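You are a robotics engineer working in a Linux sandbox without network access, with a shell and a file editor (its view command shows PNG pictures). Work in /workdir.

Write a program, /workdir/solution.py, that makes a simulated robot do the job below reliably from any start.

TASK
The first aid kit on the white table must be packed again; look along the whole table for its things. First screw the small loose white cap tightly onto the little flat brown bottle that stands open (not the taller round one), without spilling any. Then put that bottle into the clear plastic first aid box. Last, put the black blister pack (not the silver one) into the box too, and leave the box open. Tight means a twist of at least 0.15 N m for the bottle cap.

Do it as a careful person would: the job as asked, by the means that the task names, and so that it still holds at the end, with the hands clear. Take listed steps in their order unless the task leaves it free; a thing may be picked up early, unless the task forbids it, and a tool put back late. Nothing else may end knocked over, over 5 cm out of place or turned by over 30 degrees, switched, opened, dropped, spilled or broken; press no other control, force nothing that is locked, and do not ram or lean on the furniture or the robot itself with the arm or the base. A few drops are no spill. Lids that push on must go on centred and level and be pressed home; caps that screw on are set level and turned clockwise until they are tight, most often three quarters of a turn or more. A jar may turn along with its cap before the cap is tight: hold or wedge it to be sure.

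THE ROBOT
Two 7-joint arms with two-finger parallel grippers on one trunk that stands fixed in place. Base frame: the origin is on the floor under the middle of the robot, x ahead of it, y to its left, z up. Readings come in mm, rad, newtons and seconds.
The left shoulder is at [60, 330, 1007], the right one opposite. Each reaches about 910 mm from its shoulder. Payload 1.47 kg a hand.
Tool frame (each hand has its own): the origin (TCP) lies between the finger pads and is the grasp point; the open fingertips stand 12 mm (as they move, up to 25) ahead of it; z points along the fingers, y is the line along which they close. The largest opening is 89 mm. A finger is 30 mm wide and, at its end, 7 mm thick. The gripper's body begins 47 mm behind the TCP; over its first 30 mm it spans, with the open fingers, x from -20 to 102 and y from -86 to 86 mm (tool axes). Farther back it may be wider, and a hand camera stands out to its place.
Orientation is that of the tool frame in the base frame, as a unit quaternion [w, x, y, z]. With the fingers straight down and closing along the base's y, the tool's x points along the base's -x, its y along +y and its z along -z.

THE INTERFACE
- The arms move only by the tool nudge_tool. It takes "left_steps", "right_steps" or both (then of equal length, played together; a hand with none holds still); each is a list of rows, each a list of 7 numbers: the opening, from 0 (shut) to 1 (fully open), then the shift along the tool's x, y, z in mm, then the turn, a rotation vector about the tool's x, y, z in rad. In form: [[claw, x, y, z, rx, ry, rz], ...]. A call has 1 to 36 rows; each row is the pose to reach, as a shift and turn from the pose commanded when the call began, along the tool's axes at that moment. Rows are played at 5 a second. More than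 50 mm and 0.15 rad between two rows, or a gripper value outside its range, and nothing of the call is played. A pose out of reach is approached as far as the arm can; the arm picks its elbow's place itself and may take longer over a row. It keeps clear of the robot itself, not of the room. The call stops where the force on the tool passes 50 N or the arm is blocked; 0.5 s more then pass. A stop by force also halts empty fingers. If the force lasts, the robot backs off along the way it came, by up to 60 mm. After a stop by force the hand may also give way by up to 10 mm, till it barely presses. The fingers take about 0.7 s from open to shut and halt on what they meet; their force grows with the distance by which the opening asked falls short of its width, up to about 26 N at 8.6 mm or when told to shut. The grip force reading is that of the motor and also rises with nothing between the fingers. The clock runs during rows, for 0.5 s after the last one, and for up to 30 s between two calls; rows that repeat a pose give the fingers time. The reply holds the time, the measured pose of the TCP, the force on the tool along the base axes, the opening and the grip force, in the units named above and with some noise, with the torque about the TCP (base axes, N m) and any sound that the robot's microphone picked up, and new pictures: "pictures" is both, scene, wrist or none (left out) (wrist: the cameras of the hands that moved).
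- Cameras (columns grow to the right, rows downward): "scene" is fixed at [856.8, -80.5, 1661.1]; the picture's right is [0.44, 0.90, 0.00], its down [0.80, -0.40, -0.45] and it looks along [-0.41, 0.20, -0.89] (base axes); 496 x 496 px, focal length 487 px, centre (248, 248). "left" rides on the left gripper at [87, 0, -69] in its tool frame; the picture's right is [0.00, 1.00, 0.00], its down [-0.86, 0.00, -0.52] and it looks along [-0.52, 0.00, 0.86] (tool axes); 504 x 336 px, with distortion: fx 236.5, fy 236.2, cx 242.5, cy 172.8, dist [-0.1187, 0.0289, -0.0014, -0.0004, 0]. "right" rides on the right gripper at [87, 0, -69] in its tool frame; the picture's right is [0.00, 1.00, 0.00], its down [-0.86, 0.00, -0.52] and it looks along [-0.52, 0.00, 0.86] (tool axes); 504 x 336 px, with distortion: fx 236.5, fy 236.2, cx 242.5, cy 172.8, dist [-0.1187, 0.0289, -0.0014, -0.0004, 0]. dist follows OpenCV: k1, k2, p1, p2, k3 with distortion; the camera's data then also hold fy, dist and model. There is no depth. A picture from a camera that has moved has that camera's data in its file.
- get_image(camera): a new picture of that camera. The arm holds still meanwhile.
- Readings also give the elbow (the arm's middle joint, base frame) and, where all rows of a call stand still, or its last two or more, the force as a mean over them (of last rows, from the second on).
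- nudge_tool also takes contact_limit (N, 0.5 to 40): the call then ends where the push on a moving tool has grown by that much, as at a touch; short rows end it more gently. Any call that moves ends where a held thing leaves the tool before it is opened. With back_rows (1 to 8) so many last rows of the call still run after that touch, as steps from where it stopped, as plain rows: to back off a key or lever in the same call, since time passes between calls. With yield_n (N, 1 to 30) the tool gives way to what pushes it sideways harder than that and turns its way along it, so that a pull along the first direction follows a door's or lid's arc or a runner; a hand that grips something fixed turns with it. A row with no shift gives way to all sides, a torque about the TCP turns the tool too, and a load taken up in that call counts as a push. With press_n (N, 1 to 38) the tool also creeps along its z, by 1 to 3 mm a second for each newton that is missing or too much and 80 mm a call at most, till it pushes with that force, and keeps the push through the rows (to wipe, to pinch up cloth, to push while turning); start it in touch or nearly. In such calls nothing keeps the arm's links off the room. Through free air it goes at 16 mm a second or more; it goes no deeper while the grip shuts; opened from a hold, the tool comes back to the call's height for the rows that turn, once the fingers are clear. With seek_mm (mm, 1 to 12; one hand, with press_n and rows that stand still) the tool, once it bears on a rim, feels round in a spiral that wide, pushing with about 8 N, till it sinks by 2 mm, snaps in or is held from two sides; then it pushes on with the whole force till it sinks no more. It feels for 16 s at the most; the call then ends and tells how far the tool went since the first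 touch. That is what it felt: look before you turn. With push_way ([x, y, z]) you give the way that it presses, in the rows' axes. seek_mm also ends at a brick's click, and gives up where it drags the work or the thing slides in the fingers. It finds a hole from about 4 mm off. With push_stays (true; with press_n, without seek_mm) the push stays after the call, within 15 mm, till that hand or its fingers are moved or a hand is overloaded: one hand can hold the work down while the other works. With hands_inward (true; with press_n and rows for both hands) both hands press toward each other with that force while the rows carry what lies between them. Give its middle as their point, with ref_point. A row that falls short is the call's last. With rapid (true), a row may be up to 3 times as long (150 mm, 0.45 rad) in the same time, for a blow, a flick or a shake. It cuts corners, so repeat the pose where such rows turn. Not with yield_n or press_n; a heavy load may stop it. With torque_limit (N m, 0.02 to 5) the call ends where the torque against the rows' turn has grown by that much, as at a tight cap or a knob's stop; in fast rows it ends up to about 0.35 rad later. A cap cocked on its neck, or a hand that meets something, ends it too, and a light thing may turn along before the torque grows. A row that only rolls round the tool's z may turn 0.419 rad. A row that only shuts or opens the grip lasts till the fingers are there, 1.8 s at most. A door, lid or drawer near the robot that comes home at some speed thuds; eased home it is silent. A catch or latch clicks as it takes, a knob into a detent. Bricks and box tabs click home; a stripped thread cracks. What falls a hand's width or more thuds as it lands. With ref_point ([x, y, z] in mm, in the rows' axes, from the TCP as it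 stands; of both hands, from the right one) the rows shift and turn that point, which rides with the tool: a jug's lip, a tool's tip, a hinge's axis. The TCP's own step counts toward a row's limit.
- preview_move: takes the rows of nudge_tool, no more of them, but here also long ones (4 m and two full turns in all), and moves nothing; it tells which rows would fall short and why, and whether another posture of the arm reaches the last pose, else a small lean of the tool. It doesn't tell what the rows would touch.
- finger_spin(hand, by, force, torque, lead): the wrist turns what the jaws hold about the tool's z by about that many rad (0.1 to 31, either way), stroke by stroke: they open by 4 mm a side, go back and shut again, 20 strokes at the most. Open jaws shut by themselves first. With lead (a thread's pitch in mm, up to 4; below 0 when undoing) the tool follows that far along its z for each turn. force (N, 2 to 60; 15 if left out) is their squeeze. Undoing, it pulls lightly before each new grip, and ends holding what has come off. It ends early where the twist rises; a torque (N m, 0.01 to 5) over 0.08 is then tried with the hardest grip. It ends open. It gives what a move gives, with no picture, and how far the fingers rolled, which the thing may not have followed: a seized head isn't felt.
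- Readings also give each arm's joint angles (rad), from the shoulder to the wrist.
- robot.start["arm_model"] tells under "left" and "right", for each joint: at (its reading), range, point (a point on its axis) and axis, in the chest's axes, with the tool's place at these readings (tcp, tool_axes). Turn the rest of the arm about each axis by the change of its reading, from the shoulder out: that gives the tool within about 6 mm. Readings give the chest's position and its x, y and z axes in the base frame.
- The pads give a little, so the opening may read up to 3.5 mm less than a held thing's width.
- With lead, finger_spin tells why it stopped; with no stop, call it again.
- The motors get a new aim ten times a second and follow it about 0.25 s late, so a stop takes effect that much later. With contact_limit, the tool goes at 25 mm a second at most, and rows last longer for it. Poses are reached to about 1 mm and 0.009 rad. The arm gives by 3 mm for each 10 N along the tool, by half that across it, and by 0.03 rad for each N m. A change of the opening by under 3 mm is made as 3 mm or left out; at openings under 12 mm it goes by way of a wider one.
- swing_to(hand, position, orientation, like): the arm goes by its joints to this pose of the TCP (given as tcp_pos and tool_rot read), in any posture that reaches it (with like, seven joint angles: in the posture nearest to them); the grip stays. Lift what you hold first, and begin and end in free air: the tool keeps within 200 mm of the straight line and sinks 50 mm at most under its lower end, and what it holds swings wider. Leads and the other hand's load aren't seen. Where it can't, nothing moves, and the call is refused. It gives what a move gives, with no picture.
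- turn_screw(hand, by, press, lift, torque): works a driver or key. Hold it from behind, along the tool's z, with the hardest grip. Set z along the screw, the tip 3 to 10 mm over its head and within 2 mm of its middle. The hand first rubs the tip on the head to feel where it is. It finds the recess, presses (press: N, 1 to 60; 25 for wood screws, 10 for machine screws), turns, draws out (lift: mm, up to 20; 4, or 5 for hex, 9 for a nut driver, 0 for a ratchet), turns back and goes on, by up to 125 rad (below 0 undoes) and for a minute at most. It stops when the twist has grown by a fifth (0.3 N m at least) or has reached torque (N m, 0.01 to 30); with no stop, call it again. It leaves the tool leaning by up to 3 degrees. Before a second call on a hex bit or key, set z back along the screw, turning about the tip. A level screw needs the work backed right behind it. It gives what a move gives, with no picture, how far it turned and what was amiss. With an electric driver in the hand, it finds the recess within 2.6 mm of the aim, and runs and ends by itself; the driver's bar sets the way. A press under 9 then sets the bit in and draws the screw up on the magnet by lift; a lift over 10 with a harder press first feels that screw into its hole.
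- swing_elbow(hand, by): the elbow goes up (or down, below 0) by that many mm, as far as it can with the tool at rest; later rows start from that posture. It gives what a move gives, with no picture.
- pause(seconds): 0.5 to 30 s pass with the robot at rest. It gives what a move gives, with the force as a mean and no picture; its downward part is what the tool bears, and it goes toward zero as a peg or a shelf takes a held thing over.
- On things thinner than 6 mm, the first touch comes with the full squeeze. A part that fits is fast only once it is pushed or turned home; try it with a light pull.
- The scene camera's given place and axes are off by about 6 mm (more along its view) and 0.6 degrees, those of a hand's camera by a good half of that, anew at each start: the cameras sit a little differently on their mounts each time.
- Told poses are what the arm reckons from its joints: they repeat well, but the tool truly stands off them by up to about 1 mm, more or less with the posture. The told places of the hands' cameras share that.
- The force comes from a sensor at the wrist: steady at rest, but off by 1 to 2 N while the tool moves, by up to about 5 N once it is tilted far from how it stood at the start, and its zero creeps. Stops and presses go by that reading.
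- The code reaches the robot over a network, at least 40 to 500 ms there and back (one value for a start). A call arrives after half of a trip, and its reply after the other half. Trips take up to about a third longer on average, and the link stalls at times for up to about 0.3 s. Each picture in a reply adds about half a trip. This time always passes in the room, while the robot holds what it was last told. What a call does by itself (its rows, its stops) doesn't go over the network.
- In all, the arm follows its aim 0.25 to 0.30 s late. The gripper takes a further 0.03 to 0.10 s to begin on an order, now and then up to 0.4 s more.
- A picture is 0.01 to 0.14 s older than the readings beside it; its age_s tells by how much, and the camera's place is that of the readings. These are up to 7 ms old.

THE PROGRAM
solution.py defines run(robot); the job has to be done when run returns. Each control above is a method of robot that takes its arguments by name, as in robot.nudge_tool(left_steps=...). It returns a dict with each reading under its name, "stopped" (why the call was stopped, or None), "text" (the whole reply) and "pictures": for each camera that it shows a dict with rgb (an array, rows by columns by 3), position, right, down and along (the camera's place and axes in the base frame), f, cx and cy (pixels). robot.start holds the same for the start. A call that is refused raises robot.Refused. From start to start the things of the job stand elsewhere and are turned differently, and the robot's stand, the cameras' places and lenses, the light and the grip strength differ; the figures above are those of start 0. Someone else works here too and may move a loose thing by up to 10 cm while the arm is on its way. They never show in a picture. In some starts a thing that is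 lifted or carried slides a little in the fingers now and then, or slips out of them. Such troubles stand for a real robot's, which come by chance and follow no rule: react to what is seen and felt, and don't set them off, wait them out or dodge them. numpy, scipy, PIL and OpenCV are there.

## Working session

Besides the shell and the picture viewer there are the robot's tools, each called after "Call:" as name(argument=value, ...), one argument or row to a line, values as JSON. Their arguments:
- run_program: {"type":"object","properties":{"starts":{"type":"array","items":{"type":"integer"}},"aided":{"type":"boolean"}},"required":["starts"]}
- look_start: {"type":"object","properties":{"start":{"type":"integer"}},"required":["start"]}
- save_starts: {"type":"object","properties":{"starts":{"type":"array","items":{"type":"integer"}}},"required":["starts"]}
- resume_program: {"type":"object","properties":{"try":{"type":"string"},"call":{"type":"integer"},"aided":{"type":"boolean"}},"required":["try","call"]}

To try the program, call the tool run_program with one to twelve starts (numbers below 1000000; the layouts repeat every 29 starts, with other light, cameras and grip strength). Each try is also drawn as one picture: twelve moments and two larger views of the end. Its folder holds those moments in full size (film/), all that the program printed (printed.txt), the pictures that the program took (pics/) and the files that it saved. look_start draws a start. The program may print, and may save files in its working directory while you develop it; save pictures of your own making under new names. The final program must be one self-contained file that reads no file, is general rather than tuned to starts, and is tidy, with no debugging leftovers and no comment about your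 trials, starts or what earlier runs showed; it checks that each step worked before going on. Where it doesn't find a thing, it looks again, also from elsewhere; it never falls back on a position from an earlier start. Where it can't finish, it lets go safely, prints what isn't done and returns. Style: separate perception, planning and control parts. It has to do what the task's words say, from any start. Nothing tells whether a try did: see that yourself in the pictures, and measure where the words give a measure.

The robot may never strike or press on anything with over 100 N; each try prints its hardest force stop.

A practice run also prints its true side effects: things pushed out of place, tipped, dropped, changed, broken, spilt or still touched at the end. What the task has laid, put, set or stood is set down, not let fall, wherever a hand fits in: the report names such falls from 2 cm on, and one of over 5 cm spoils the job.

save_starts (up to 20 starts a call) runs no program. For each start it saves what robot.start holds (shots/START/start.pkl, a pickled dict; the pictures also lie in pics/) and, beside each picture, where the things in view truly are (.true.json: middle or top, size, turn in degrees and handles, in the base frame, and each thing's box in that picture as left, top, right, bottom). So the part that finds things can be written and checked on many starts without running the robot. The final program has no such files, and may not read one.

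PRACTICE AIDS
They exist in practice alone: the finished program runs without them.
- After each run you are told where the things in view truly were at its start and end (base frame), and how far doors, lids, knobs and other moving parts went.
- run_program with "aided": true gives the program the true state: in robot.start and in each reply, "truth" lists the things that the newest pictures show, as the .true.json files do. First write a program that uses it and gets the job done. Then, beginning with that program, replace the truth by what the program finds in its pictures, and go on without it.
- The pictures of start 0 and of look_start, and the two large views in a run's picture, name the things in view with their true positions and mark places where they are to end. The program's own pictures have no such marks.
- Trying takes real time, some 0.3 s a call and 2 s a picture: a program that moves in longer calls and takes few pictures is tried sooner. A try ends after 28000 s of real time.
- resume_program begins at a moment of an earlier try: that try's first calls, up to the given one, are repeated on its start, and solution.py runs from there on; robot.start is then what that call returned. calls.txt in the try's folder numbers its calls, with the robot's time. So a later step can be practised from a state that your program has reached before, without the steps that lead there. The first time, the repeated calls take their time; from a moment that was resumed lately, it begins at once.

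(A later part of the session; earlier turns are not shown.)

```bash
cd /workdir/dev; sed -n 1,300p src/c_planning.py
```

```text
# ======================================================================================================
# Planning
# ======================================================================================================

def hand_corners(opening):
    low, high = hand_blocks(opening)
    return np.array([(x, side * b[1], z) for a, b in zip(low, high)
                     for x, side, z in product((a[0], b[0]), (-1, 1), (a[2], b[2]))])


def hand_gaps(pose, opening, cloud, most=30.0):
    """Each obstacle point's distance from the gripper, capped at `most`."""
    local = (cloud - pose.position) @ pose.axes
    local[:, 1] = np.abs(local[:, 1])
    gaps = np.full(len(cloud), float(most))
    for low, high in zip(*hand_blocks(opening)):
        outside = np.maximum(np.maximum(low - local, local - high), 0)
        gaps = np.minimum(gaps, np.sqrt(np.einsum("ij,ij->i", outside, outside)))
    return gaps


def clearance(pose, opening, cloud, most=30.0):
    near = np.linalg.norm(cloud - pose.point((20, 0, -100)), axis=1) < 190 + most
    return float(hand_gaps(pose, opening, cloud[near], most).min(initial=most))


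def column(place, local, top, bottom=0.0):
    return np.vstack([place.points(local, h) for h in np.linspace(bottom, top, int((top - bottom) / 14) + 2)])


def solid(kind, place):
    """A thing's surface as obstacle points."""
    if kind == "bottle":
        return np.vstack([column(place, outline(BOTTLE_HALF), BOTTLE_SHOULDER),
                          column(place, ring(CAP_RADIUS, 10), BOTTLE_HEIGHT + 4, BOTTLE_SHOULDER)])
    if kind == "cap":
        return column(place, ring(CAP_RADIUS, 10), CAP_HEIGHT)
    if kind == "pack":
        return place.points(outline(PACK_HALF), PACK_HEIGHT)
    walls = [place.points(outline(half), height) for half, height in
             zip(np.linspace(FLOOR_HALF, MOUTH_HALF, 5), np.linspace(FLOOR_HEIGHT, RIM_HEIGHT, 5))]
    return np.vstack(walls + [column(place, outline(RIM_HALF), RIM_HEIGHT, RIM_HEIGHT - 8),
                              place.points(outline(LID_HALF), LID_HEIGHT)])


@dataclass
class World:
    """What is known of the table."""
    places: dict = field(default_factory=dict)
    seen_at: list = field(default_factory=list)                                # spots known to be table
    clutter: np.ndarray = field(default_factory=lambda: np.zeros((0, 2)))      # spots where other things lie
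    contents: np.ndarray = field(default_factory=lambda: np.zeros((0, 2)))     # taken spots of the box's floor
    edge: Place = None                                                         # the table's front edge, facing inward
    capped: bool = False                                                       # whether the cap sits on the bottle

    def note(self, kind, place):
        self.places[kind] = place
        self.seen_at += list(place.points(outline(LID_HALF, 300))[:, :2]) if kind == "box" else [place.xy]

    def obstacles(self, *ignored):
        clouds = [solid(kind, place) for kind, place in self.places.items() if kind not in ignored]
        return np.vstack(clouds + [column(Place(np.zeros(2)), self.contents, FLOOR_HEIGHT + 40, FLOOR_HEIGHT + 12)])

    def clutter_cloud(self):
        return column(Place(np.zeros(2)), self.clutter, 42.0, 14.0)

    def footprints(self, *ignored):
        """A search tree over everything that takes up room on the table."""
        return cKDTree(np.vstack([self.obstacles(*ignored)[:, :2], self.clutter]))

    def beyond(self, xy):
        """How far a spot lies outside the part of the table that is known to be there, from the things on it."""
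        return float(np.max(np.r_[0, np.min(self.seen_at, axis=0) - xy, xy - np.max(self.seen_at, axis=0)]))

    def in_box(self, xy):
        return bool(np.all(np.abs(self.places["box"].local(xy)) < MOUTH_HALF))

    def leftmost(self):
        return max((xy[1] for xy in self.seen_at), default=0.0)

    def side_limit(self):
        """How far left the arm may go: the wall is some way beyond anything that lies on the table."""
        return max(FREE_Y, self.leftmost() + 80)


class Arm:
    """An arm's kinematics, and the postures that the robot's own controller will pass through."""
    LINK_RADII = np.array([0, 0, 75, 100, 70, 70, 55])

    def __init__(self, start, side):
        model, chest, frame = start["arm_model"][side], start["chest position"], np.array(start["chest axes"])
        self.side, self.sign = side, (1 if side == "left" else -1)
        self.zero, self.limits = np.array(model["at"]), np.array(model["range"])
        self.pivots = np.array(model["point"]) @ frame + chest
        self.spins = np.array(model["axis"]) @ frame
        self.spins /= np.linalg.norm(self.spins, axis=1, keepdims=True)
        self.tcp, self.tool = np.array(model["tcp"]) @ frame + chest, (np.array(model["tool_axes"]) @ frame).T
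        self.base = self.pivots[0, :2]

    def azimuth(self, xy):
        return float(np.arctan2(*(xy[:2] - self.base)[::-1]))

    def forward(self, joints):
        """The TCP, the tool's axes, and each joint's pivot and axis."""
        rotation, shift, pivots, spins = np.eye(3), np.zeros(3), [], []
        for pivot, spin, angle in zip(self.pivots, self.spins, joints - self.zero):
            pivots.append(rotation @ pivot + shift)
            spins.append(rotation @ spin)
            rotation = rotation @ cv2.Rodrigues(spin * angle)[0]
            shift = pivots[-1] - rotation @ pivot
        return rotation @ self.tcp + shift, rotation @ self.tool, np.array(pivots), np.array(spins)

    def solve(self, joints, pose, free=(0, 1, 2, 3, 4, 5, 6), rounds=6):
        """The least joint motion that brings the tool to a pose; None if it does not get there."""
        joints, free = np.array(joints, float), list(free)
        for _ in range(rounds):
            tcp, axes, pivots, spins = self.forward(joints)
            error = np.r_[pose.position - tcp, 300 * cv2.Rodrigues(pose.axes @ axes.T)[0].ravel()]
            if np.linalg.norm(error) < 1.0:
                return joints
            jacobian = np.r_[np.cross(spins, tcp - pivots).T, 300 * spins.T][:, free]
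            change = jacobian.T @ np.linalg.solve(jacobian @ jacobian.T + 30 * np.eye(6), error)
            joints[free] += change * min(1.0, 0.3 / np.abs(change).max())
        return None

    def posture(self, pose):
        """The plain elbow-up posture for a pose."""
        azimuth = self.azimuth(pose.position)
        seed = [-self.sign * azimuth, 0.3, 0, 1.8, 0, 1.0, self.sign * (pose.yaw - azimuth)]
        return self.solve(seed, pose, free=(0, 1, 3, 4, 5, 6), rounds=40)

    def at_ease(self, joints, side_limit):
        """Away from the joints' stops, from a straight elbow or wrist (where the elbow swings out) and the wall."""
        if joints is None or np.any(joints < self.limits[:, 0] + 0.12) or np.any(joints > self.limits[:, 1] - 0.12):
            return False
        reach_left = (self.forward(joints)[2][:, 1] + self.LINK_RADII).max()
        return joints[3] > 0.66 and joints[5] > 0.27 and reach_left < side_limit

    def follow(self, joints, route, side_limit):
        """The posture after going through a route's poses in straight lines; None if it is awkward anywhere."""
        for start, end in zip(route, route[1:]):
            for pose in start.towards(end, 40, 0.2):
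                joints = self.solve(joints, pose)
                if not self.at_ease(joints, side_limit):
                    return None
        return joints

    def entry(self, pose):
        """The pose high up and well within reach from which the hand comes down to a pose."""
        out = pose.position[:2] - self.base
        xy = self.base + out * np.clip(np.linalg.norm(out), 440, 580) / np.linalg.norm(out)
        return pose._replace(position=np.array([xy[0], min(xy[1], FREE_Y - 200), SWING_Z]))

    def can_do(self, route, side_limit, opening=FULL_OPENING):
        """Whether the arm can swing to a route's entry and then follow the route."""
        route = [self.entry(route[0])] + route
        corners = hand_corners(opening)
        if any(pose.point(corners)[:, 1].max() > side_limit for pose in route):
            return False
        joints = self.posture(route[0])
        return self.at_ease(joints, side_limit) and self.follow(joints, route, side_limit) is not None


class Grip(NamedTuple):
    """A way of taking a thing from above."""
    kind: str
    opening: float          # on the way down
    width: float            # on the thing
    closing: tuple          # openings to ask for, one after another, until the grip is firm
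    tip_height: float       # of the fingers' lowest corner over the thing's foot
    top: float              # of the thing
    tilts: tuple            # degrees, the best first
    turns: tuple            # of the hand against the thing, in degrees
    ahead: float = 0.0      # of the thing's middle from the fingers' middle

    def pose(self, place, yaw, tilt):
        """Leaning pads take a thing that lies between them near their lower corner."""
        back = 0.0 if self.ahead else 8.0 * np.sign(tilt)
        height = self.tip_height + (FINGER_HALF - back) * np.sin(tilt)
        return Pose(np.zeros(3), yaw, tilt).with_point_at(
            (-back, 0, fingertip(self.width)), at_height(place.xy - self.ahead * heading(yaw), place.z + height))


ANY_TURN = tuple(range(0, 360, 15))
# A thing may slide in the fingers, so each is taken deep between the pads wherever there is room for that.
FACE_GRIP = Grip("bottle", 54, 2 * BOTTLE_HALF[1], (24, 19), 34, BOTTLE_HEIGHT + 4, (0, 12, 22, 30), (0, 180))
SIDE_GRIP = FACE_GRIP._replace(opening=76, width=2 * BOTTLE_HALF[0], closing=(47, 42), turns=(90, 270))
BODY_GRIPS = (FACE_GRIP, FACE_GRIP._replace(tip_height=44), SIDE_GRIP, SIDE_GRIP._replace(tip_height=44))
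CAP_GRIP = Grip("cap", 48, 2 * CAP_RADIUS, (0,), 2, CAP_HEIGHT, (0, 12, 22), ANY_TURN)
# The pack is too flat for that as it lies. It is slid part way over the table's edge, where the fingers reach below it.
DRAG_GRIP = Grip("pack", 24, 24, (), PACK_HEIGHT, PACK_HEIGHT, (0, 12, 22), ANY_TURN)
PACK_INSET = 7.5            # of the overhanging pack's middle from the edge
DRAG_LAG = 1.5              # the pack stays this far behind the fingertips that slide it
PACK_GRIP = Grip("pack", FULL_OPENING, sum(PACK_HALF), (60, 55, 50), -16, PACK_HEIGHT, (0, 5, 8, 12), (0,),
                 ahead=PACK_INSET + FINGER_HALF + 2.5)

PERIOD = {"bottle": np.pi, "pack": np.pi / 2, "box": np.pi, "cap": 1e-6}     # turns after which a thing looks alike
LOW_LIFT = 5.0
SLIDE_ROOM = 24.0           # left under a carried thing where it passes over something


def over(pose, opening, height=CLEAR_Z):
    """The pose straight above, with the hand's lowest point at a given height."""
    return pose.raised(height - pose.point(hand_corners(opening))[:, 2].min())


def along(poses, step=15.0):
    return [pose for start, end in zip(poses, poses[1:]) for pose in start.towards(end, step, step / 80)]


class Plan(NamedTuple):
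    """How a hand takes a thing and where it goes with it."""
    side: str
    grip: Grip
    place: Place            # of the thing
    grasp: Pose
    lift: float = 0.0
    onward: tuple = ()      # poses after the lift; at the last one the thing stands at its goal
    goal: Place = None

    def approach(self):
        """The poses from which the hand looks on its way in: well clear, and just short of the thing."""
        return [over(self.grasp, self.grip.opening),
                over(self.grasp, self.grip.opening, self.place.z + self.grip.top + 9)]

    def route(self):
        route = [self.approach()[0], self.grasp, self.grasp.raised(self.lift), *self.onward]
        return route + [over(route[-1], self.grip.opening)] if self.goal else route

    def refuge(self):
        """A pose in which the thing can be set down again on bare table."""
        return self.grasp

    def adjusted(self, place):
        """The same plan for a slightly different place of the thing; None if that differs too much."""
        turn = wrap(place.yaw - self.place.yaw, PERIOD[self.grip.kind])
        if distance(place.xy, self.place.xy) > 12 or abs(turn) > rad(12):
            return None
        xy = place.xy + turned(self.grasp.position[:2] - self.place.xy, turn)
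        grasp = Pose(np.r_[xy, self.grasp.position[2]], self.grasp.yaw + turn, self.grasp.tilt)
        return self._replace(place=self.place._replace(xy=place.xy, yaw=self.place.yaw + turn), grasp=grasp)


class HoldPlan(Plan):
    """The left hand's hold on the bottle: from the side and leaning, to leave the neck free for the right hand."""

    @classmethod
    def at(cls, place):
        position = at_height(place.xy + 25 * heading(place.yaw), place.z + 51)
        return cls("left", FACE_GRIP._replace(closing=(0,)), place, Pose(position, place.yaw, rad(-45)))

    def approach(self):
        return [self.grasp.shifted(-back * self.grasp.axes[:, 2]) for back in (110, 50)]

    def adjusted(self, place):
        """From the side, the bottle's distance is hard to judge; a small change of it counts half."""
        farther = self.place.local(place.xy)[0]
        return super().adjusted(place._replace(xy=place.xy - heading(self.place.yaw) * farther / 2 * (abs(farther) < 10)))


class EdgePlan(Plan):
    """The grasp on the pack's overhanging end; the fingers keep their distance from the table's edge."""

    def refuge(self):
        return self.onward[0].raised(-LOW_LIFT)

    def adjusted(self, place):
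        inward, aside = Place(self.place.xy, self.grasp.yaw).local(place.xy)
        if not overhangs(inward + PACK_INSET, place.yaw - self.grasp.yaw) or abs(aside) > 12:
            return None
        shift = turned((0, aside), self.grasp.yaw)
        return self._replace(place=self.place._replace(xy=self.place.xy + shift), grasp=self.grasp.shifted(np.r_[shift, 0]))


def overhangs(inset, turn, spare=0.0):
    """Whether the pack lies far enough over the table's edge, and square enough, to be taken (mm and degrees to spare)."""
    return inset < PACK_INSET + 6 - spare and abs(wrap(turn, PERIOD["pack"])) < rad(9 - spare)


class Berth(NamedTuple):
    """A place for the pack in the box, with the hand's pose there and the room round both."""
    goal: Place
    release: Pose
    room: float = 0.0

    def gaps(self, cloud):
        """Each obstacle point's distance from the opened hand or from the pack's way down."""
        beside = np.maximum(np.abs(self.goal.local(cloud)) - max(PACK_HALF), 0)
        return np.minimum(hand_gaps(self.release, PACK_GRIP.width + 10, cloud), np.linalg.norm(beside, axis=1))


HOLD_YAW = rad(120)
STROKE = (HOLD_YAW - rad(140), HOLD_YAW - rad(220))      # the right hand's yaws that keep it clear of the left


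def cap_pose(xy, height, yaw=STROKE[0]):
    """The right hand's pose with the foot of the held cap at a height over the table."""
    return CAP_GRIP.pose(Place(xy, z=TABLE_Z + height), yaw, 0.0)
```

```bash
cd /workdir/dev; sed -n 301,600p src/c_planning.py
```

```text
def first(items):
    return next(filter(None, items), None)


class Planner:
    """Chooses grasps, places and routes that the arms can follow without touching anything."""

    def __init__(self, arms, world):
        self.arms, self.world = arms, world

    # ---- for any thing ----

    def _arm_can(self, side, route, opening=FULL_OPENING):
        return self.arms[side].can_do(route, self.world.side_limit(), opening)

    def _rooms(self, plan, poses):
        """The room round the hand and the thing that it holds, at each of some poses."""
        kind = plan.grip.kind
        others = np.vstack([self.world.obstacles(kind), self.world.clutter_cloud()])
        tree, load = cKDTree(others), (solid(kind, plan.place) - plan.grasp.position) @ plan.grasp.axes
        return (min(clearance(pose, plan.grip.width, others), tree.query(pose.point(load))[0].min()) for pose in poses)

    def _doable(self, plan):
        way = along([plan.grasp.raised(plan.lift), *plan.onward[:-1]]) if plan.goal else []
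        return all(room > 4 for room in self._rooms(plan, way)) and self._arm_can(plan.side, plan.route(), plan.grip.opening)

    def _best(self, rated, most=150):
        """The cheapest of (cost, plan) pairs that can be carried out."""
        return next((plan for _, plan in sorted(rated, key=lambda pair: pair[0])[:most] if self._doable(plan)), None)

    def _within_reach(self, side, pose):
        return distance(pose.point((0, 0, -300))[:2], self.arms[side].base) < 745

    def _grasps(self, grip, sides, place=None, also=np.zeros((0, 3))):
        """(cost, plan) for each way of taking a thing that touches nothing else."""
        place, rated = place or self.world.places[grip.kind], []
        obstacles, clutter = np.vstack([self.world.obstacles(grip.kind), also]), self.world.clutter_cloud()
        for side, (rank, tilt), turn in product(sides, enumerate(grip.tilts), grip.turns):
            azimuth = self.arms[side].azimuth(place.xy)
            twist = wrap(place.yaw + rad(turn) - azimuth)
            grasp = grip.pose(place, azimuth + twist, rad(tilt))
            room = clearance(grasp, grip.opening, obstacles)
            if room > 5 and self._within_reach(side, grasp):
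                cost = (8 * rank + 3 * abs(twist) + distance(place.xy, self.arms[side].base) / 20
                        - min(room, 20) - 3 * clearance(grasp, grip.opening, clutter, 10))
                rated.append((cost, Plan(side, grip, place, grasp)))
        return rated

    def _free_spots(self, near, room, kind):
        """Spots of bare table with this much room round them, the nearest first."""
        spots = np.array(list(product(np.arange(-300, 301, 15), repeat=2))) + near
        spots = spots[self.world.footprints(kind).query(spots)[0] > room]
        return sorted((spot for spot in spots if self.world.beyond(spot) < 45),
                      key=lambda spot: distance(spot, near) + self.world.beyond(spot))

    def _low_ways(self, kind, goal):
        """Ways over bare table to a goal, as their corners: from roomy ones to narrow ones."""
        start, taken = self.world.places[kind].xy, self.world.footprints(kind)

        def free(a, b, room):
            spots = np.linspace(a, b, 40)
            leaving = taken.query(start)[0] - 2 + np.linalg.norm(spots - start, axis=1) / 4
            return np.all(taken.query(spots)[0] >= np.minimum(np.minimum(room, leaving), taken.query(goal)[0] - 2))

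        for room in (55, 80, 40):
            if free(start, goal, room):
                yield []
            else:
                corners = [spot for spot in self._free_spots((start + goal) / 2, room, kind)
                           if free(start, spot, room) and free(spot, goal, room)]
                if corners:
                    yield [min(corners, key=lambda spot: distance(start, spot) + distance(spot, goal))]

    def _releases(self, grasps, goal, least_room=3):
        """(cost, plan, pose) for each pose in which a grasp sets its thing down, as it stood, at a goal."""
        obstacles = self.world.obstacles(grasps[0][1].grip.kind) if grasps else None
        for cost, plan in grasps:
            grip, period = plan.grip, PERIOD[plan.grip.kind]
            least = wrap(goal.yaw - plan.place.yaw, period)
            for turn in (least, least - np.copysign(period, least)):
                release = grip.pose(goal, plan.grasp.yaw + turn, plan.grasp.tilt)
                room = clearance(release, grip.width + 10, obstacles) if self._within_reach(plan.side, release) else 0
                if room > least_room:
                    yield cost + 4 * abs(turn) - min(room, 15), plan._replace(goal=goal), release

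    def _low_carry(self, grasps, goal, lift):
        """Move a thing just over the table, turning it on the way or at the goal."""
        for corners in self._low_ways(grasps[0][1].grip.kind, goal.xy) if grasps else ():
            rated = []
            for (cost, plan, release), late in product(self._releases(grasps, goal), (False, True)):
                yaw = plan.grasp.yaw if late else (plan.grasp.yaw + release.yaw) / 2
                way = [plan.grip.pose(goal._replace(xy=xy), yaw, release.tilt) for xy in corners + late * [goal.xy]] + [release]
                onward = (*(pose.raised(lift) for pose in way), release)
                rated.append((cost + late, plan._replace(lift=lift, onward=onward)))
            plan = self._best(rated)
            if plan:
                return plan
        return None

    def _high_carry(self, plan, low, release, height):
        """Stay low for as long as the table is bare, then rise by a height, go across and come down."""
        way = along([low, release.raised(low.position[2] - release.position[2])])
        roomy = list(takewhile(lambda pair: pair[1] > 29, zip(way, self._rooms(plan, way))))
        foot = roomy[-1][0] if roomy else low
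        top = foot.raised(height)
        return plan._replace(onward=(low, foot, top, release.raised(top.position[2] - release.position[2]), release))

    def _over_the_rim(self, grasps, goal, least_room=3):
        return self._best([(cost, self._high_carry(plan._replace(lift=LOW_LIFT), plan.grasp.raised(LOW_LIFT), release,
                                                   RIM_HEIGHT + SLIDE_ROOM - LOW_LIFT))
                           for cost, plan, release in self._releases(grasps, goal, least_room)])

    def shift(self, grips, goal):
        """Move a thing across the table: just over it where the way is free, else over what lies between."""
        return (first(self._low_carry(self._grasps(grip, self.arms), goal, LOW_LIFT) for grip in grips)
                or first(self._over_the_rim(self._grasps(grip, self.arms), goal) for grip in grips))

    def nearer_spot(self, kind, side):
        """A roomy spot where a thing is within easy reach of a hand."""
        base, place = self.arms[side].base, self.world.places[kind]
        spots = self._free_spots(base + (place.xy - base) * min(1, 560 / distance(place.xy, base)), 90, kind)
        return first(Place(spot, place.yaw) for spot in spots if distance(spot, place.xy) > 30)

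    # ---- for the capping ----

    def is_station(self, place):
        """Whether both hands can work on the bottle at this place."""
        hold = HoldPlan.at(place)
        others = np.vstack([self.world.obstacles("bottle"), self.world.clutter_cloud()])
        strokes = [cap_pose(place.xy, BOTTLE_HEIGHT + 40)] + [cap_pose(place.xy, 76, yaw) for yaw in STROKE]
        return (abs(place.yaw - HOLD_YAW) < rad(8) and clearance(hold.grasp, hold.grip.opening, others) > 10
                and self._arm_can("left", hold.route()) and self._arm_can("right", strokes))

    def station(self):
        """A place for the bottle where it can be held and capped, with room to pick up the cap."""
        between_hands = (self.arms["left"].base + self.arms["right"].base) / 2 + (510, -20)
        cap = self.world.places.get("cap")
        for spot in self._free_spots(between_hands, 60, "bottle")[:200]:
            clear_of_cap = not cap or min(distance(spot + k * heading(HOLD_YAW), cap.xy) for k in (0, 70, 140)) > 105
            if clear_of_cap and self.is_station(Place(spot, HOLD_YAW)):
                return Place(spot, HOLD_YAW)
        return None

    def fetch_cap(self, hold):
        """The right hand takes the cap, upright, and brings it over the held bottle."""
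        holder = hold.grasp.point(np.vstack([hand_corners(hold.grip.width), at_height(ring(45), -70)]))
        lift = BOTTLE_HEIGHT + 35
        above = cap_pose(hold.place.xy, lift)
        return self._best([(cost + 6 * abs(plan.grasp.yaw - above.yaw), plan._replace(lift=lift, onward=(above,)))
                           for cost, plan in self._grasps(CAP_GRIP._replace(tilts=(0,)), ["right"], also=holder)])

    # ---- for the box ----

    def box_lookouts(self, tilt):
        """Two poses from which the left hand's camera looks down into the box."""
        xy = self.world.places["box"].xy
        routes = ([Pose(at_height(xy + (-70, middle + aside), TABLE_Z + height), 0.0, tilt) for aside in (40, -40)]
                  for height in (170, 220, 270) for middle in (0, -40))
        return first(route for route in routes if self._arm_can("left", route))

    def _in_box(self, *ignored):
        obstacles = self.world.obstacles(*ignored)
        return obstacles[np.all(np.abs(self.world.places["box"].local(obstacles)) < LID_HALF, axis=1)]

    def _floor_places(self, half, turns, obstacles):
        """(room, place) for each place on the box's floor where a thing fits, square with the walls."""
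        box, taken = self.world.places["box"], cKDTree(obstacles[:, :2])
        footprint = np.array(list(product(*(np.linspace(-h, h, 9) for h in half))))
        spots = box.points(list(product(*(np.arange(-h + 20, h - 19, 3) for h in FLOOR_HALF))))[:, :2]
        places = [Place(xy, wrap(box.yaw, np.pi) + rad(turn), box.z + FLOOR_HEIGHT) for xy in spots for turn in turns]
        rooms = [taken.query(place.points(footprint)[:, :2])[0].min() for place in places]
        return [(room, place) for room, place in zip(rooms, places) if room > 3]

    def berths(self):
        """The pack's berths, the roomiest first. The fingertips come to stand on the box's floor."""
        obstacles, berths = self._in_box("pack"), []
        for _, goal in self._floor_places((max(PACK_HALF),) * 2, (0, 90, -90), obstacles):
            for tilt in PACK_GRIP.tilts:
                berth = Berth(goal, PACK_GRIP._replace(tip_height=0).pose(goal, goal.yaw, rad(tilt)))
                if distance(berth.release.point((0, 0, -300))[:2], self.arms["left"].base) < 704:
                    berths.append(berth._replace(room=berth.gaps(obstacles).min() - tilt / 5))
                    break
        return sorted((berth for berth in berths if berth.room > 1), key=lambda berth: -berth.room)

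    def stow_bottle(self):
        """The left hand stands the bottle in the box, where it leaves room for the pack."""
        places = self._floor_places(BOTTLE_HALF, (0, 90), self._in_box("bottle"))
        if not places:
            return None
        rooms, goals = map(list, zip(*places))
        clouds = np.array([solid("bottle", goal) for goal in goals])
        spared = np.zeros(len(goals))
        for berth in self.berths()[:200]:
            unsure = np.flatnonzero((spared < min(berth.room, 12))
                                    & (np.linalg.norm(clouds.mean(axis=1)[:, :2] - berth.goal.xy, axis=1) > 55))
            gaps = berth.gaps(clouds[unsure].reshape(-1, 3)).reshape(len(unsure), clouds.shape[1]).min(axis=1)
            spared[unsure] = np.maximum(spared[unsure], np.minimum(gaps, berth.room))
        grasps = [self._grasps(grip, ["left"]) for grip in BODY_GRIPS]
        inside = self.world.in_box(self.world.places["bottle"].xy)
        order = np.argsort(-np.minimum(spared, rooms) - spared / 10)
        for least in (7, 5, 3):
            for options in grasps:
                fitting = (goals[k] for k in order if min(spared[k], rooms[k]) > least
                           and first(self._releases(options, goals[k], least)))
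                plan = first(self._low_carry(options, goal, LOW_LIFT) if inside else self._over_the_rim(options, goal, least)
                             for goal in islice(fitting, 6))
                if plan:
                    return plan
        return None

    # ---- for the pack ----

    def _edge_spots(self, inset=PACK_INSET):
        """Places along the table's edge, the nearest to the pack first."""
        edge = self.world.edge
        aside = edge.local(self.world.places["pack"].xy)[1]
        for shift in sorted(range(-450, 101, 15), key=abs):
            place = Place(edge.points((inset, aside + shift))[:2], edge.yaw)
            if place.xy[1] < min(self.world.side_limit() - 105, self.world.leftmost() + 10):
                yield place

    def edge_touch(self):
        """Poses in which the left hand's fingers, hanging in front of the table, go to meet its edge."""
        things = np.vstack([self.world.obstacles(), self.world.clutter_cloud()])
        for spot in self._edge_spots():
            grasp = PACK_GRIP._replace(width=DRAG_GRIP.width).pose(spot, spot.yaw, 0.0)
            way = [grasp.shifted(np.r_[inward * heading(spot.yaw), 0]) for inward in (-12, 14)]
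            if (clearance(way[1], DRAG_GRIP.width, things) > 10
                    and self._arm_can("left", [over(way[0], DRAG_GRIP.width), *way], DRAG_GRIP.width)):
                return way
        return None

    def _edge_grasp(self, spot, tilt=0.0):
        grasp = PACK_GRIP.pose(spot, spot.yaw, tilt)
        lift = LOW_LIFT - PACK_GRIP.tip_height
        inboard = grasp.shifted(np.r_[55 * heading(spot.yaw), lift])
        plan = EdgePlan("left", PACK_GRIP, spot, grasp, lift, (inboard,))
        roomy = min(self._rooms(plan, [grasp, inboard])) > 8
        return plan if roomy and self._arm_can("left", plan.route()) else None

    def drag_pack(self):
        """Slide the pack under the fingertips to a place at the table's edge where the left hand can take it."""
        start = self.world.places["pack"]
        turn = wrap(self.world.edge.yaw - start.yaw, PERIOD["pack"])
        for spot in islice(filter(self._edge_grasp, self._edge_spots()), 4):
            if abs(spot.local(start.xy)[1]) > 60:        # a long way along the edge ends well inside it
                spot = spot._replace(xy=spot.points((35, 0))[:2])
            # The fingertips press on the half that stays over the table.
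            press = start._replace(xy=start.xy + 8 * heading(spot.yaw - turn))
            goal = Place(spot.points((8 - DRAG_LAG, 0))[:2], start.yaw + turn)
            grasps = [(cost, plan._replace(place=press)) for cost, plan in self._grasps(DRAG_GRIP, ["left"], press)]
            plan = self._low_carry(grasps, goal, 0.0)
            if plan and abs(plan.onward[-1].yaw - plan.grasp.yaw - turn) < 0.01:
                return plan._replace(place=start, goal=spot)
        return None

    def pack_overhangs(self, spare=0.0, tilt=0.0):
        """The grasp on the pack, if it lies ready for that."""
        pack, edge = self.world.places["pack"], self.world.edge
        inset, aside = edge.local(pack.xy)
        if not overhangs(inset, pack.yaw - edge.yaw, spare):
            return None
        return self._edge_grasp(Place(edge.points((PACK_INSET, aside))[:2], edge.yaw), tilt)

    def stow_pack(self):
        """The left hand takes the overhanging pack, carries it over the rim and the bottle, and lays it in the box."""
        berths, height = self.berths()[:40], FLOOR_HEIGHT + FACE_GRIP.top + 12 - LOW_LIFT
        # The hand leans at the grasp as it will at the release, so that the pack stays level.
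        plans = {tilt: self.pack_overhangs(tilt=tilt) for tilt in {berth.release.tilt for berth in berths}}
        return self._best([(-berth.room, self._high_carry(plan._replace(goal=berth.goal), plan.onward[0], berth.release, height))
                           for berth in berths if (plan := plans[berth.release.tilt])])
```

```bash
cd /workdir/dev; cat src/d_control.py; cat src/e_task.py
```

```text
# ======================================================================================================
# Control
# ======================================================================================================

class Setback(Exception):
    """A step did not work, and is to be tried again from a fresh look."""


class Link:
    """The robot's controls, with the newest readings."""

    def __init__(self, robot):
        self.robot, self.readings = robot, dict(robot.start)

    def call(self, control, **arguments):
        try:
            reply = getattr(self.robot, control)(**arguments)
        except self.robot.Refused as refusal:
            raise Setback(f"{control} was refused: {refusal}") from refusal
        self.readings.update(reply)
        return reply


class Hand:
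    """Moves and feels with one hand."""
    MOST_ROWS = 36

    def __init__(self, link, arm):
        self.link, self.arm, self.side = link, arm, arm.side
        self.opening = FULL_OPENING                 # as asked for
        self.yaw = np.pi                            # tells which whole turn the wrist is in
        self.way_out = []                           # poses that lead back to free air

    def _read(self, name):
        return np.array(self.link.readings[f"{self.side}_{name}"])

    @property
    def axes(self):
        return Rotation.from_quat(np.roll(self._read("tool_rot"), -1)).as_matrix()

    @property
    def pose(self):
        axes = self.axes
        yaw = self.yaw + wrap(np.arctan2(axes[0, 1], -axes[1, 1]) - self.yaw)
        return Pose(self._read("tcp_pos"), yaw, np.arctan2(axes[2, 0], -axes[2, 2]))

    @property
    def width(self):
        return float(self._read("gripper_width"))

    @property
    def twist(self):
        """The torque against a clockwise turn about the vertical."""
        return float(self._read("torque")[2])

    def holds(self, width, squeeze=6.0):
        return abs(self.width - width) < 5 and self._read("gripper_force") > squeeze

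    def _play(self, poses, **options):
        """Go through poses as rows; tells why the robot stopped early, if it did."""
        for first in range(0, len(poses), self.MOST_ROWS):
            here, axes, part = self.pose, self.axes, poses[first:first + self.MOST_ROWS]
            rows = [[self.opening / FULL_OPENING, *(pose.position - here.position) @ axes,
                     *Rotation.from_matrix(axes.T @ pose.axes).as_rotvec()] for pose in part]
            reply = self.link.call("nudge_tool", pictures="none", **options,
                                   **{f"{self.side}_steps": np.array(rows).tolist()})
            self.yaw = (here.yaw + part[-1].yaw) / 2
            if reply["stopped"]:
                return reply["stopped"]
        return None

    def try_move(self, target, step=45.0, turn=0.13, **options):
        poses = self.pose.towards(target, step, turn) + [target]
        while len(poses) > 20 and abs(poses[-1].yaw - self.pose.yaw) > 2.4:      # a row turns by under half a turn
            stop, poses = self._play(poses[:16], **options), poses[16:]
            if stop:
                return stop
        return self._play(poses, **options)

    def move(self, target, **options):
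        stop = self.try_move(target, **options)
        if stop or distance(self.pose.position, target.position) > 8:
            raise Setback(f"the {self.side} hand did not get through: {stop or 'out of reach'}")

    def feel_down(self, depth, force=3.0):
        """Sink slowly until the hand or what it holds touches; tells whether it did."""
        return self.try_move(self.pose.raised(-depth), step=1.0, contact_limit=force) is not None

    def set_fingers(self, opening, pose=None):
        self.opening = float(np.clip(opening, 0, FULL_OPENING))
        pose = pose or self.pose
        return self._play([pose] * 4)

    def seek(self, radius):
        """Press lightly and feel round until what is held sinks into place."""
        self._play([self.pose] * 3, press_n=6, seek_mm=radius)

    def swing(self, pose):
        joints = self.arm.posture(pose)
        if joints is None:
            raise Setback(f"the {self.side} arm has no posture for a pose")
        orientation = np.roll(Rotation.from_matrix(pose.axes).as_quat(), 1)
        reply = self.link.call("swing_to", hand=self.side, position=pose.position.tolist(),
                               orientation=orientation.tolist(), like=joints.tolist())
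        self.yaw = pose.yaw
        if reply["stopped"]:
            raise Setback(f"the {self.side} arm's swing was stopped: {reply['stopped']}")

    def withdraw(self):
        """Go back up to free air."""
        if self.pose.position[2] < SWING_Z - 30:
            if not self.way_out and over(self.pose, self.width).position[2] > self.pose.position[2] + 5:
                self.way_out = [over(self.pose, self.width)]
            while self.way_out:
                self.move(self.way_out.pop(0))
            self.move(self.arm.entry(self.pose))
        self.way_out = []

    def travel(self, pose, opening=None):
        """Go to a pose by way of free air, arriving in the plain posture."""
        self.withdraw()
        self.swing(self.arm.entry(pose))
        self.opening = self.opening if opening is None else opening
        self.move(pose)

    def park(self):
        rest = Pose(np.array([430.0, self.arm.base[1] - 10 * self.arm.sign, SWING_Z + 40]), 0.0, 0.0)
        if distance(self.pose.position, rest.position) > 10:
            self.withdraw()
            self.swing(rest)

    def grasp(self, pose, grip):
        """Go down round a thing and close on it; tells whether it is held."""
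        self.move(pose, step=3, contact_limit=3)
        self.set_fingers(grip.width + 8, pose)
        for opening in grip.closing:
            self.set_fingers(opening, pose)
            if self.holds(grip.width, 12):
                break
        return self.holds(grip.width)

    def carry(self, pose, grip, step):
        """Move with a thing in the fingers; tells whether it is still there."""
        for _ in range(3):
            stop = self.try_move(pose, step=step, turn=step / 170)
            if not self.holds(grip.width):
                self.set_fingers(self.opening)
                if not self.holds(grip.width):
                    return False
            elif stop:
                break
            if not stop:
                return True
        raise Setback(f"the {self.side} hand did not get through with its load")

    def drag(self, way):
        """Press lightly on what lies under the fingertips and slide it along a way."""
        if not self.feel_down(16, force=2.5):
            raise Setback("the fingertips found nothing to press on")
        start = self.pose
        way = [start] + [pose.raised(start.position[2] - pose.position[2]) for pose in way]
        stop = self._play([pose for a, b in zip(way, way[1:]) for pose in a.towards(b, 6, 0.04)] + way[-1:] * 2, press_n=4)
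        if stop:
            raise Setback(f"the sliding was stopped: {stop}")

    def set_down(self, release):
        """Lower what is held until it bears, and let go. It may hang lower in the fingers than it was taken."""
        high = self.pose.position[2] - release.position[2] > SLIDE_ROOM + 6
        if not (high and self.try_move(release.raised(SLIDE_ROOM), step=5, contact_limit=4)):
            self.try_move(release.raised(-6), step=1.5, contact_limit=3)
        if abs(self.pose.position[2] - release.position[2] - SLIDE_ROOM / 2) > SLIDE_ROOM / 2 + 5:
            raise Setback("what is held does not bear where it should")
        self.set_fingers(self.width + 10, self.pose.raised(0.5))


# ======================================================================================================
# The job
# ======================================================================================================

NAMES = {"bottle": "flat brown bottle", "cap": "white cap", "pack": "black blister pack", "box": "first aid box"}
TIGHT_TWIST = 0.15
AIMED_TWIST = 0.23
MOST_ATTEMPTS = 5

# The part of the room where the table's things may lie, and the spots over it from which the hands look for them.
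TABLE_AREA = (np.array([260.0, -900.0]), np.array([1000.0, 540.0]))
LOOKOUTS = ([("left", (700, 200, 1000)), ("left", (560, 250, 1000)), ("left", (450, 280, 1000)),
             ("right", (700, -160, 1000)), ("right", (560, -200, 1000)), ("right", (450, -130, 1000))],
            [("left", (640, 300, 1060)), ("left", (520, 60, 1060)),
             ("right", (620, -30, 1060)), ("right", (680, -450, 1100)), ("right", (500, -520, 1100))])
LOOK_TILT = rad(25)         # the hand's camera then looks straight down


class Job:
    def __init__(self, robot):
        self.link = Link(robot)
        arms = {side: Arm(robot.start, side) for side in ("left", "right")}
        self.hands = {side: Hand(self.link, arm) for side, arm in arms.items()}
        self.left, self.right = self.hands["left"], self.hands["right"]
        self.world = World()
        self.planner = Planner(arms, self.world)
        self.eyes = Eyes(self.link)
        self.holding = {}           # by side: the plan under which a thing is carried; None for one held where it stands
        self.edge_felt = False

    # ---- looking ----

    def locate(self, kind, views, area, near=None):
        place = FINDERS["capped bottle" if kind == "bottle" and self.world.capped else kind](views, area, near)
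        if place:
            self.world.note(kind, place)
        return place

    def survey(self, *kinds):
        """Find things anywhere on the table or in the box, looking from more places until all are found."""
        views, wanted = [], list(kinds)
        for lookouts in LOOKOUTS:
            for side, group in groupby(lookouts, key=lambda lookout: lookout[0]):
                hand = self.hands[side]
                hand.withdraw()
                for _, position in group:
                    hand.swing(Pose(np.array(position, float), 0.0, LOOK_TILT))
                    if hand.opening < FULL_OPENING:
                        hand.set_fingers(FULL_OPENING)
                    views.append(self.eyes.view(hand))
                hand.park()
            wanted = [kind for kind in wanted if not self.locate_anywhere(kind, views)]
            if not wanted:
                return views
        raise Setback("the " + " and the ".join(NAMES[kind] for kind in wanted) + " could not be found")

    def locate_anywhere(self, kind, views):
        box = None if kind == "box" else self.world.places.get("box")
        if kind == "cap" and "bottle" in self.world.places:
            self.world.capped = wears_cap(views, self.world.places["bottle"])
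            if self.world.capped:
                self.world.places.pop("cap", None)
                return True
        return bool(self.locate(kind, views, Area(*TABLE_AREA, box))
                    or box and kind != "cap" and self.locate(kind, views, Area.round(box.xy, 120, box, inside=True)))

    def look_again(self, hand, kind):
        """Find a thing near its last known place in a new picture of a hand's camera."""
        last = self.world.places[kind]
        area = Area.round(last.xy, 130, self.world.places["box"], self.world.in_box(last.xy))
        return self.locate(kind, [self.eyes.view(hand)], area, last)

    def look_round(self):
        views = self.survey("box", "bottle", "cap", "pack")
        self.world.edge = table_edge(views, self.world.seen_at)
        if self.world.edge is None:
            raise Setback("the table's edge could not be found")
        known = [solid(kind, place) for kind, place in self.world.places.items()]
        self.world.clutter = table_clutter(views, Area(*TABLE_AREA), self.world.edge, known)

    def inspect_box(self, *kinds):
        """Measure the box and map what lies in it; tells which of some things are among that."""
        self.right.park()
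        poses = self.planner.box_lookouts(LOOK_TILT)
        if poses is None:
            raise Setback("the box is out of reach")
        self.left.travel(poses[0], FULL_OPENING)
        views = [self.eyes.view(self.left)]
        self.left.move(poses[1])
        views.append(self.eyes.view(self.left))
        box = self.locate("box", views, Area.round(self.world.places["box"].xy, 130))
        if box is None:
            raise Setback("the box is not where it was")
        inside = {kind for kind in kinds if self.locate(kind, views, Area.round(box.xy, 120, box, inside=True))}
        self.world.contents = box_contents(views, box, [solid(kind, self.world.places[kind]) for kind in inside])
        return inside

    def feel_edge(self):
        """Feel exactly how far away the table's edge is."""
        hand, way = self.left, self.planner.edge_touch()
        if way is None:
            raise Setback("the table's edge is out of reach")
        hand.travel(over(way[0], DRAG_GRIP.width), DRAG_GRIP.width)
        hand.move(over(way[0], hand.opening, TABLE_Z + 12))
        hand.move(way[0], step=3, contact_limit=3)
        touched = hand.try_move(way[1], step=1.0, contact_limit=2.5)
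        touch = hand.pose.point((FINGER_HALF - 0.5, 0, 0))[:2]
        hand.move(way[0])
        if not touched:
            raise Setback("the table's edge is not where it was seen")
        self.world.edge, self.edge_felt = self.world.edge._replace(xy=touch), True

    # ---- taking and putting ----

    def reach(self, make_plan):
        """Bring the fingers over a thing, looking on the way; a thing that has moved is planned for anew."""
        for _ in range(4):
            plan = make_plan()
            if plan is None:
                return None
            hand, kind = self.hands[plan.side], plan.grip.kind
            for other in self.hands.values():
                if other is not hand and other.side not in self.holding:
                    other.park()
            hand.travel(plan.approach()[0], plan.grip.opening)
            hand.way_out = [plan.approach()[0]]
            plan = self.look_and_adjust(hand, plan)
            if plan:
                hand.move(plan.approach()[1], step=20)
                if self.still_there(hand, kind):
                    return plan
                hand.move(plan.approach()[0], step=20)
                plan = self.look_and_adjust(hand, plan)
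            if plan:
                hand.move(plan.approach()[1], step=20)
                return plan
        raise Setback(f"the {NAMES[kind]} does not stay in place")

    def still_there(self, hand, kind):
        """Whether a close look shows a thing where it was measured from farther off."""
        known = self.world.places[kind]
        seen = self.look_again(hand, kind)
        if seen and distance(seen.xy, known.xy) < 8 and abs(wrap(seen.yaw - known.yaw, PERIOD[kind])) < rad(12):
            self.world.places[kind] = known
            return True
        return False

    def look_and_adjust(self, hand, plan):
        """The plan for the thing's place as it is seen now; None if a new plan is needed."""
        kind = plan.grip.kind
        place = self.look_again(hand, kind)
        if place:
            return plan.adjusted(place)
        hand.withdraw()
        if not self.look_again(hand, kind):
            raise Setback(f"the {NAMES[kind]} is not where it was")
        return None

    def close_on(self, plan):
        if not self.hands[plan.side].grasp(plan.grasp, plan.grip):
            raise Setback(f"the fingers did not close on the {NAMES[plan.grip.kind]}")
        self.holding[plan.side] = None

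    def carry(self, plan, poses, step):
        hand = self.hands[plan.side]
        self.holding[plan.side], hand.way_out = plan, []
        for pose in poses:
            if distance(pose.position, hand.pose.position) + 100 * abs(pose.yaw - hand.pose.yaw) < 2.5:
                continue
            if not hand.carry(pose, plan.grip, step):
                del self.holding[plan.side]
                raise Setback(f"the {NAMES[plan.grip.kind]} slipped out of the fingers")

    def transfer(self, make_plan, step=15.0):
        """Take a thing and set it down at its goal; tells whether there was a way to."""
        plan = self.reach(make_plan)
        if plan is None:
            return False
        hand = self.hands[plan.side]
        self.close_on(plan)
        self.carry(plan, [plan.grasp.raised(plan.lift), *plan.onward[:-1]], step)
        hand.set_down(plan.onward[-1])
        del self.holding[plan.side]
        self.world.note(plan.grip.kind, plan.goal)
        hand.move(over(hand.pose, hand.width), step=15)
        return True

    def bring_nearer(self, grips, side):
        goal = self.planner.nearer_spot(grips[0].kind, side)
        if goal is None or not self.transfer(lambda: self.planner.shift(grips, goal), step=11):
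            raise Setback(f"there is no room to take the {NAMES[grips[0].kind]}")

    # ---- capping the bottle ----

    def bottle_place(self):
        place = self.world.places["bottle"]
        return place._replace(yaw=HOLD_YAW + wrap(place.yaw - HOLD_YAW, np.pi))

    def plan_hold(self):
        return HoldPlan.at(self.bottle_place()) if self.planner.is_station(self.bottle_place()) else None

    def hold_bottle(self):
        """Stand the bottle where both hands can work on it, and hold it there with the left hand."""
        for _ in range(4):
            hold = self.reach(self.plan_hold)
            if hold:
                self.close_on(hold)
                return hold
            goal = self.planner.station()
            if goal is None or not self.transfer(lambda: self.planner.shift(BODY_GRIPS, goal), step=11):
                raise Setback("there is no way to bring the bottle between the hands")
        raise Setback("the bottle does not stay between the hands")

    def seat_cap(self, plan, hold):
        """Set the held cap on the neck; gives the hand's pose with the cap sunk over it."""
        hand, rim = self.right, plan.grasp.position[2] + BOTTLE_HEIGHT
        for radius in (4, 6, 8):
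            self.carry(plan, [cap_pose(hold.place.xy, BOTTLE_HEIGHT + 35)], 20)
            neck = find_neck(self.eyes.view(hand), hold.place)
            if neck is None:
                raise Setback("the bottle's mouth is not to be seen")
            hand.move(cap_pose(neck, BOTTLE_HEIGHT + 10), step=5, contact_limit=4)
            hand.feel_down(24)
            touch = hand.pose.position[2]
            if touch > rim - CAP_SEAT_DEPTH + 2:
                hand.seek(radius)
            height = hand.pose.position[2]
            sunk = touch - height > CAP_SEAT_DEPTH - 2 or abs(rim - CAP_SEAT_DEPTH - height) < 2
            if sunk and abs(rim - CAP_SEAT_DEPTH - height) < 7 and hand.holds(CAP_GRIP.width):
                return hand.pose._replace(yaw=STROKE[0], tilt=0.0)
            hand.move(hand.pose.raised(12), step=4)
        raise Setback("the cap did not go onto the neck")

    def put_cap_on(self, hold):
        plan = self.reach(lambda: self.planner.fetch_cap(hold))
        if plan is None:
            self.let_go()
            self.bring_nearer([CAP_GRIP], "right")
            raise Setback("the cap had to be moved within reach")
        self.close_on(plan)
        self.carry(plan, [plan.grasp.raised(plan.lift)], 20)
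        seat = self.seat_cap(plan, hold)
        self.holding["right"], self.world.capped = None, True
        del self.world.places["cap"]
        return seat

    def take_cap_on_neck(self, hold):
        """Take hold of a cap that sits on the neck already."""
        seat = cap_pose(hold.place.xy, BOTTLE_HEIGHT - CAP_SEAT_DEPTH)
        self.right.travel(seat.raised(45), CAP_GRIP.opening)
        self.close_on(Plan("right", CAP_GRIP, hold.place, seat))
        return seat

    def screw_cap(self, seat):
        """Turn the seated cap clockwise, stroke by stroke, until the wrist feels that it is tight."""
        hand, done, best, slack = self.right, 0.0, 0.0, self.right.twist

        def pose(yaw):
            return seat._replace(yaw=yaw).raised(-THREAD_PITCH * (done + STROKE[0] - yaw) / (2 * np.pi))

        for stroke in range(12):
            if stroke:
                hand.set_fingers(CAP_GRIP.width + 11)
                hand.move(pose(STROKE[0]))
                slack = hand.twist
                hand.set_fingers(0, pose(STROKE[0]))
                if not hand.holds(CAP_GRIP.width) or not self.left.holds(FACE_GRIP.width):
                    raise Setback("the cap or the bottle is no longer in the fingers")
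            if best < 0.06:
                hand.try_move(pose(STROKE[1]), torque_limit=0.08)
            while best < AIMED_TWIST and hand.pose.yaw > STROKE[1] + rad(3):
                hand.try_move(pose(hand.pose.yaw - rad(4)))
                best = max(best, hand.twist - slack)
            done += STROKE[0] - hand.pose.yaw
            if best >= AIMED_TWIST or (best > TIGHT_TWIST + 0.03 and STROKE[0] - hand.pose.yaw > rad(60)):
                break
        return best, done

    def cap_bottle(self):
        hold = self.hold_bottle()
        seat = self.take_cap_on_neck(hold) if self.world.capped else self.put_cap_on(hold)
        twist, angle = self.screw_cap(seat)
        if twist < TIGHT_TWIST:
            raise Setback("the cap does not get tight")
        print(f"The cap is tight: {twist:.2f} N m after {np.degrees(angle):.0f} degrees.")

    # ---- packing ----

    def stow_bottle(self):
        if self.inspect_box("bottle") and self.planner.berths():
            return
        if not self.transfer(self.planner.stow_bottle):
            self.bring_nearer(BODY_GRIPS, "left")
            raise Setback("the bottle had to be moved within reach")
        if not self.inspect_box("bottle"):
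            raise Setback("the bottle is not to be seen in the box")

    def slide_pack_to_edge(self):
        for _ in range(6):
            if self.planner.pack_overhangs(spare=2.0):
                return
            plan = self.reach(self.planner.drag_pack)
            if plan is None:
                break
            hand = self.hands[plan.side]
            hand.drag(plan.onward[:-1])
            hand.way_out = []
            hand.move(over(hand.pose, hand.width), step=20)
            self.world.note("pack", plan.goal)
            if not self.look_again(hand, "pack"):
                raise Setback("the pack did not come along")
        raise Setback("there is no way to slide the pack to the table's edge")

    def stow_pack(self):
        for _ in range(3):
            if self.world.in_box(self.world.places["pack"].xy):
                break
            if not self.edge_felt:
                self.feel_edge()
            self.slide_pack_to_edge()
            self.inspect_box("bottle")
            self.transfer(self.planner.stow_pack)
        if self.inspect_box("bottle", "pack") != {"bottle", "pack"}:
            raise Setback("the bottle and the pack are not both to be seen in the box")

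    # ---- the whole ----

    def put_back(self, hand, plan):
        """Set a carried thing down on bare table: a bottle that is just over it at once, else where it came from."""
        release = plan.refuge()
        height = hand.pose.position[2] - release.position[2]
        if plan.grip.kind == "bottle" and abs(height) < 2 * LOW_LIFT and not self.world.in_box(hand.pose.position):
            release = hand.pose.raised(-height)
        else:
            safe = max(height, RIM_HEIGHT + SLIDE_ROOM)
            for pose in (hand.pose.raised(safe - height), release.raised(safe)):
                hand.carry(pose, plan.grip, 15)
        hand.set_down(release)

    def let_go(self):
        """Put down whatever is carried, open both hands and take them away."""
        for hand in (self.right, self.left):
            plan = self.holding.pop(hand.side, None)
            if plan and hand.holds(plan.grip.width):
                self.put_back(hand, plan)
            elif over(hand.pose, hand.width).position[2] > hand.pose.position[2] + 5:
                hand.set_fingers(hand.width + (10 if self.world.in_box(hand.pose.position) else 22))
            hand.park()

    def persist(self, step, *kinds):
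        """Do a step; after a setback let go, look for its things anew and do it again. Tells whether it got done."""
        for attempt in range(1, MOST_ATTEMPTS + 1):
            try:
                self.let_go()
                if attempt > 1 and kinds:
                    self.survey("box", *kinds)
                step()
                return True
            except Setback as setback:
                print(f"Attempt {attempt}: {setback}.")
        return False

    def run(self):
        steps = [("find the things on the table", self.look_round),
                 ("screw the cap onto the bottle", self.cap_bottle, "bottle", "cap"),
                 ("put the bottle into the box", self.stow_bottle, "bottle"),
                 ("put the black blister pack into the box", self.stow_pack, "pack")]
        while steps and self.persist(*steps[0][1:]):
            steps.pop(0)
        if not self.persist(lambda: None):
            steps.append(("take the hands away",))
        print("Not done: " + "; ".join(step[0] for step in steps) + "." if steps else "The kit is packed.")


def run(robot):
    Job(robot).run()
```

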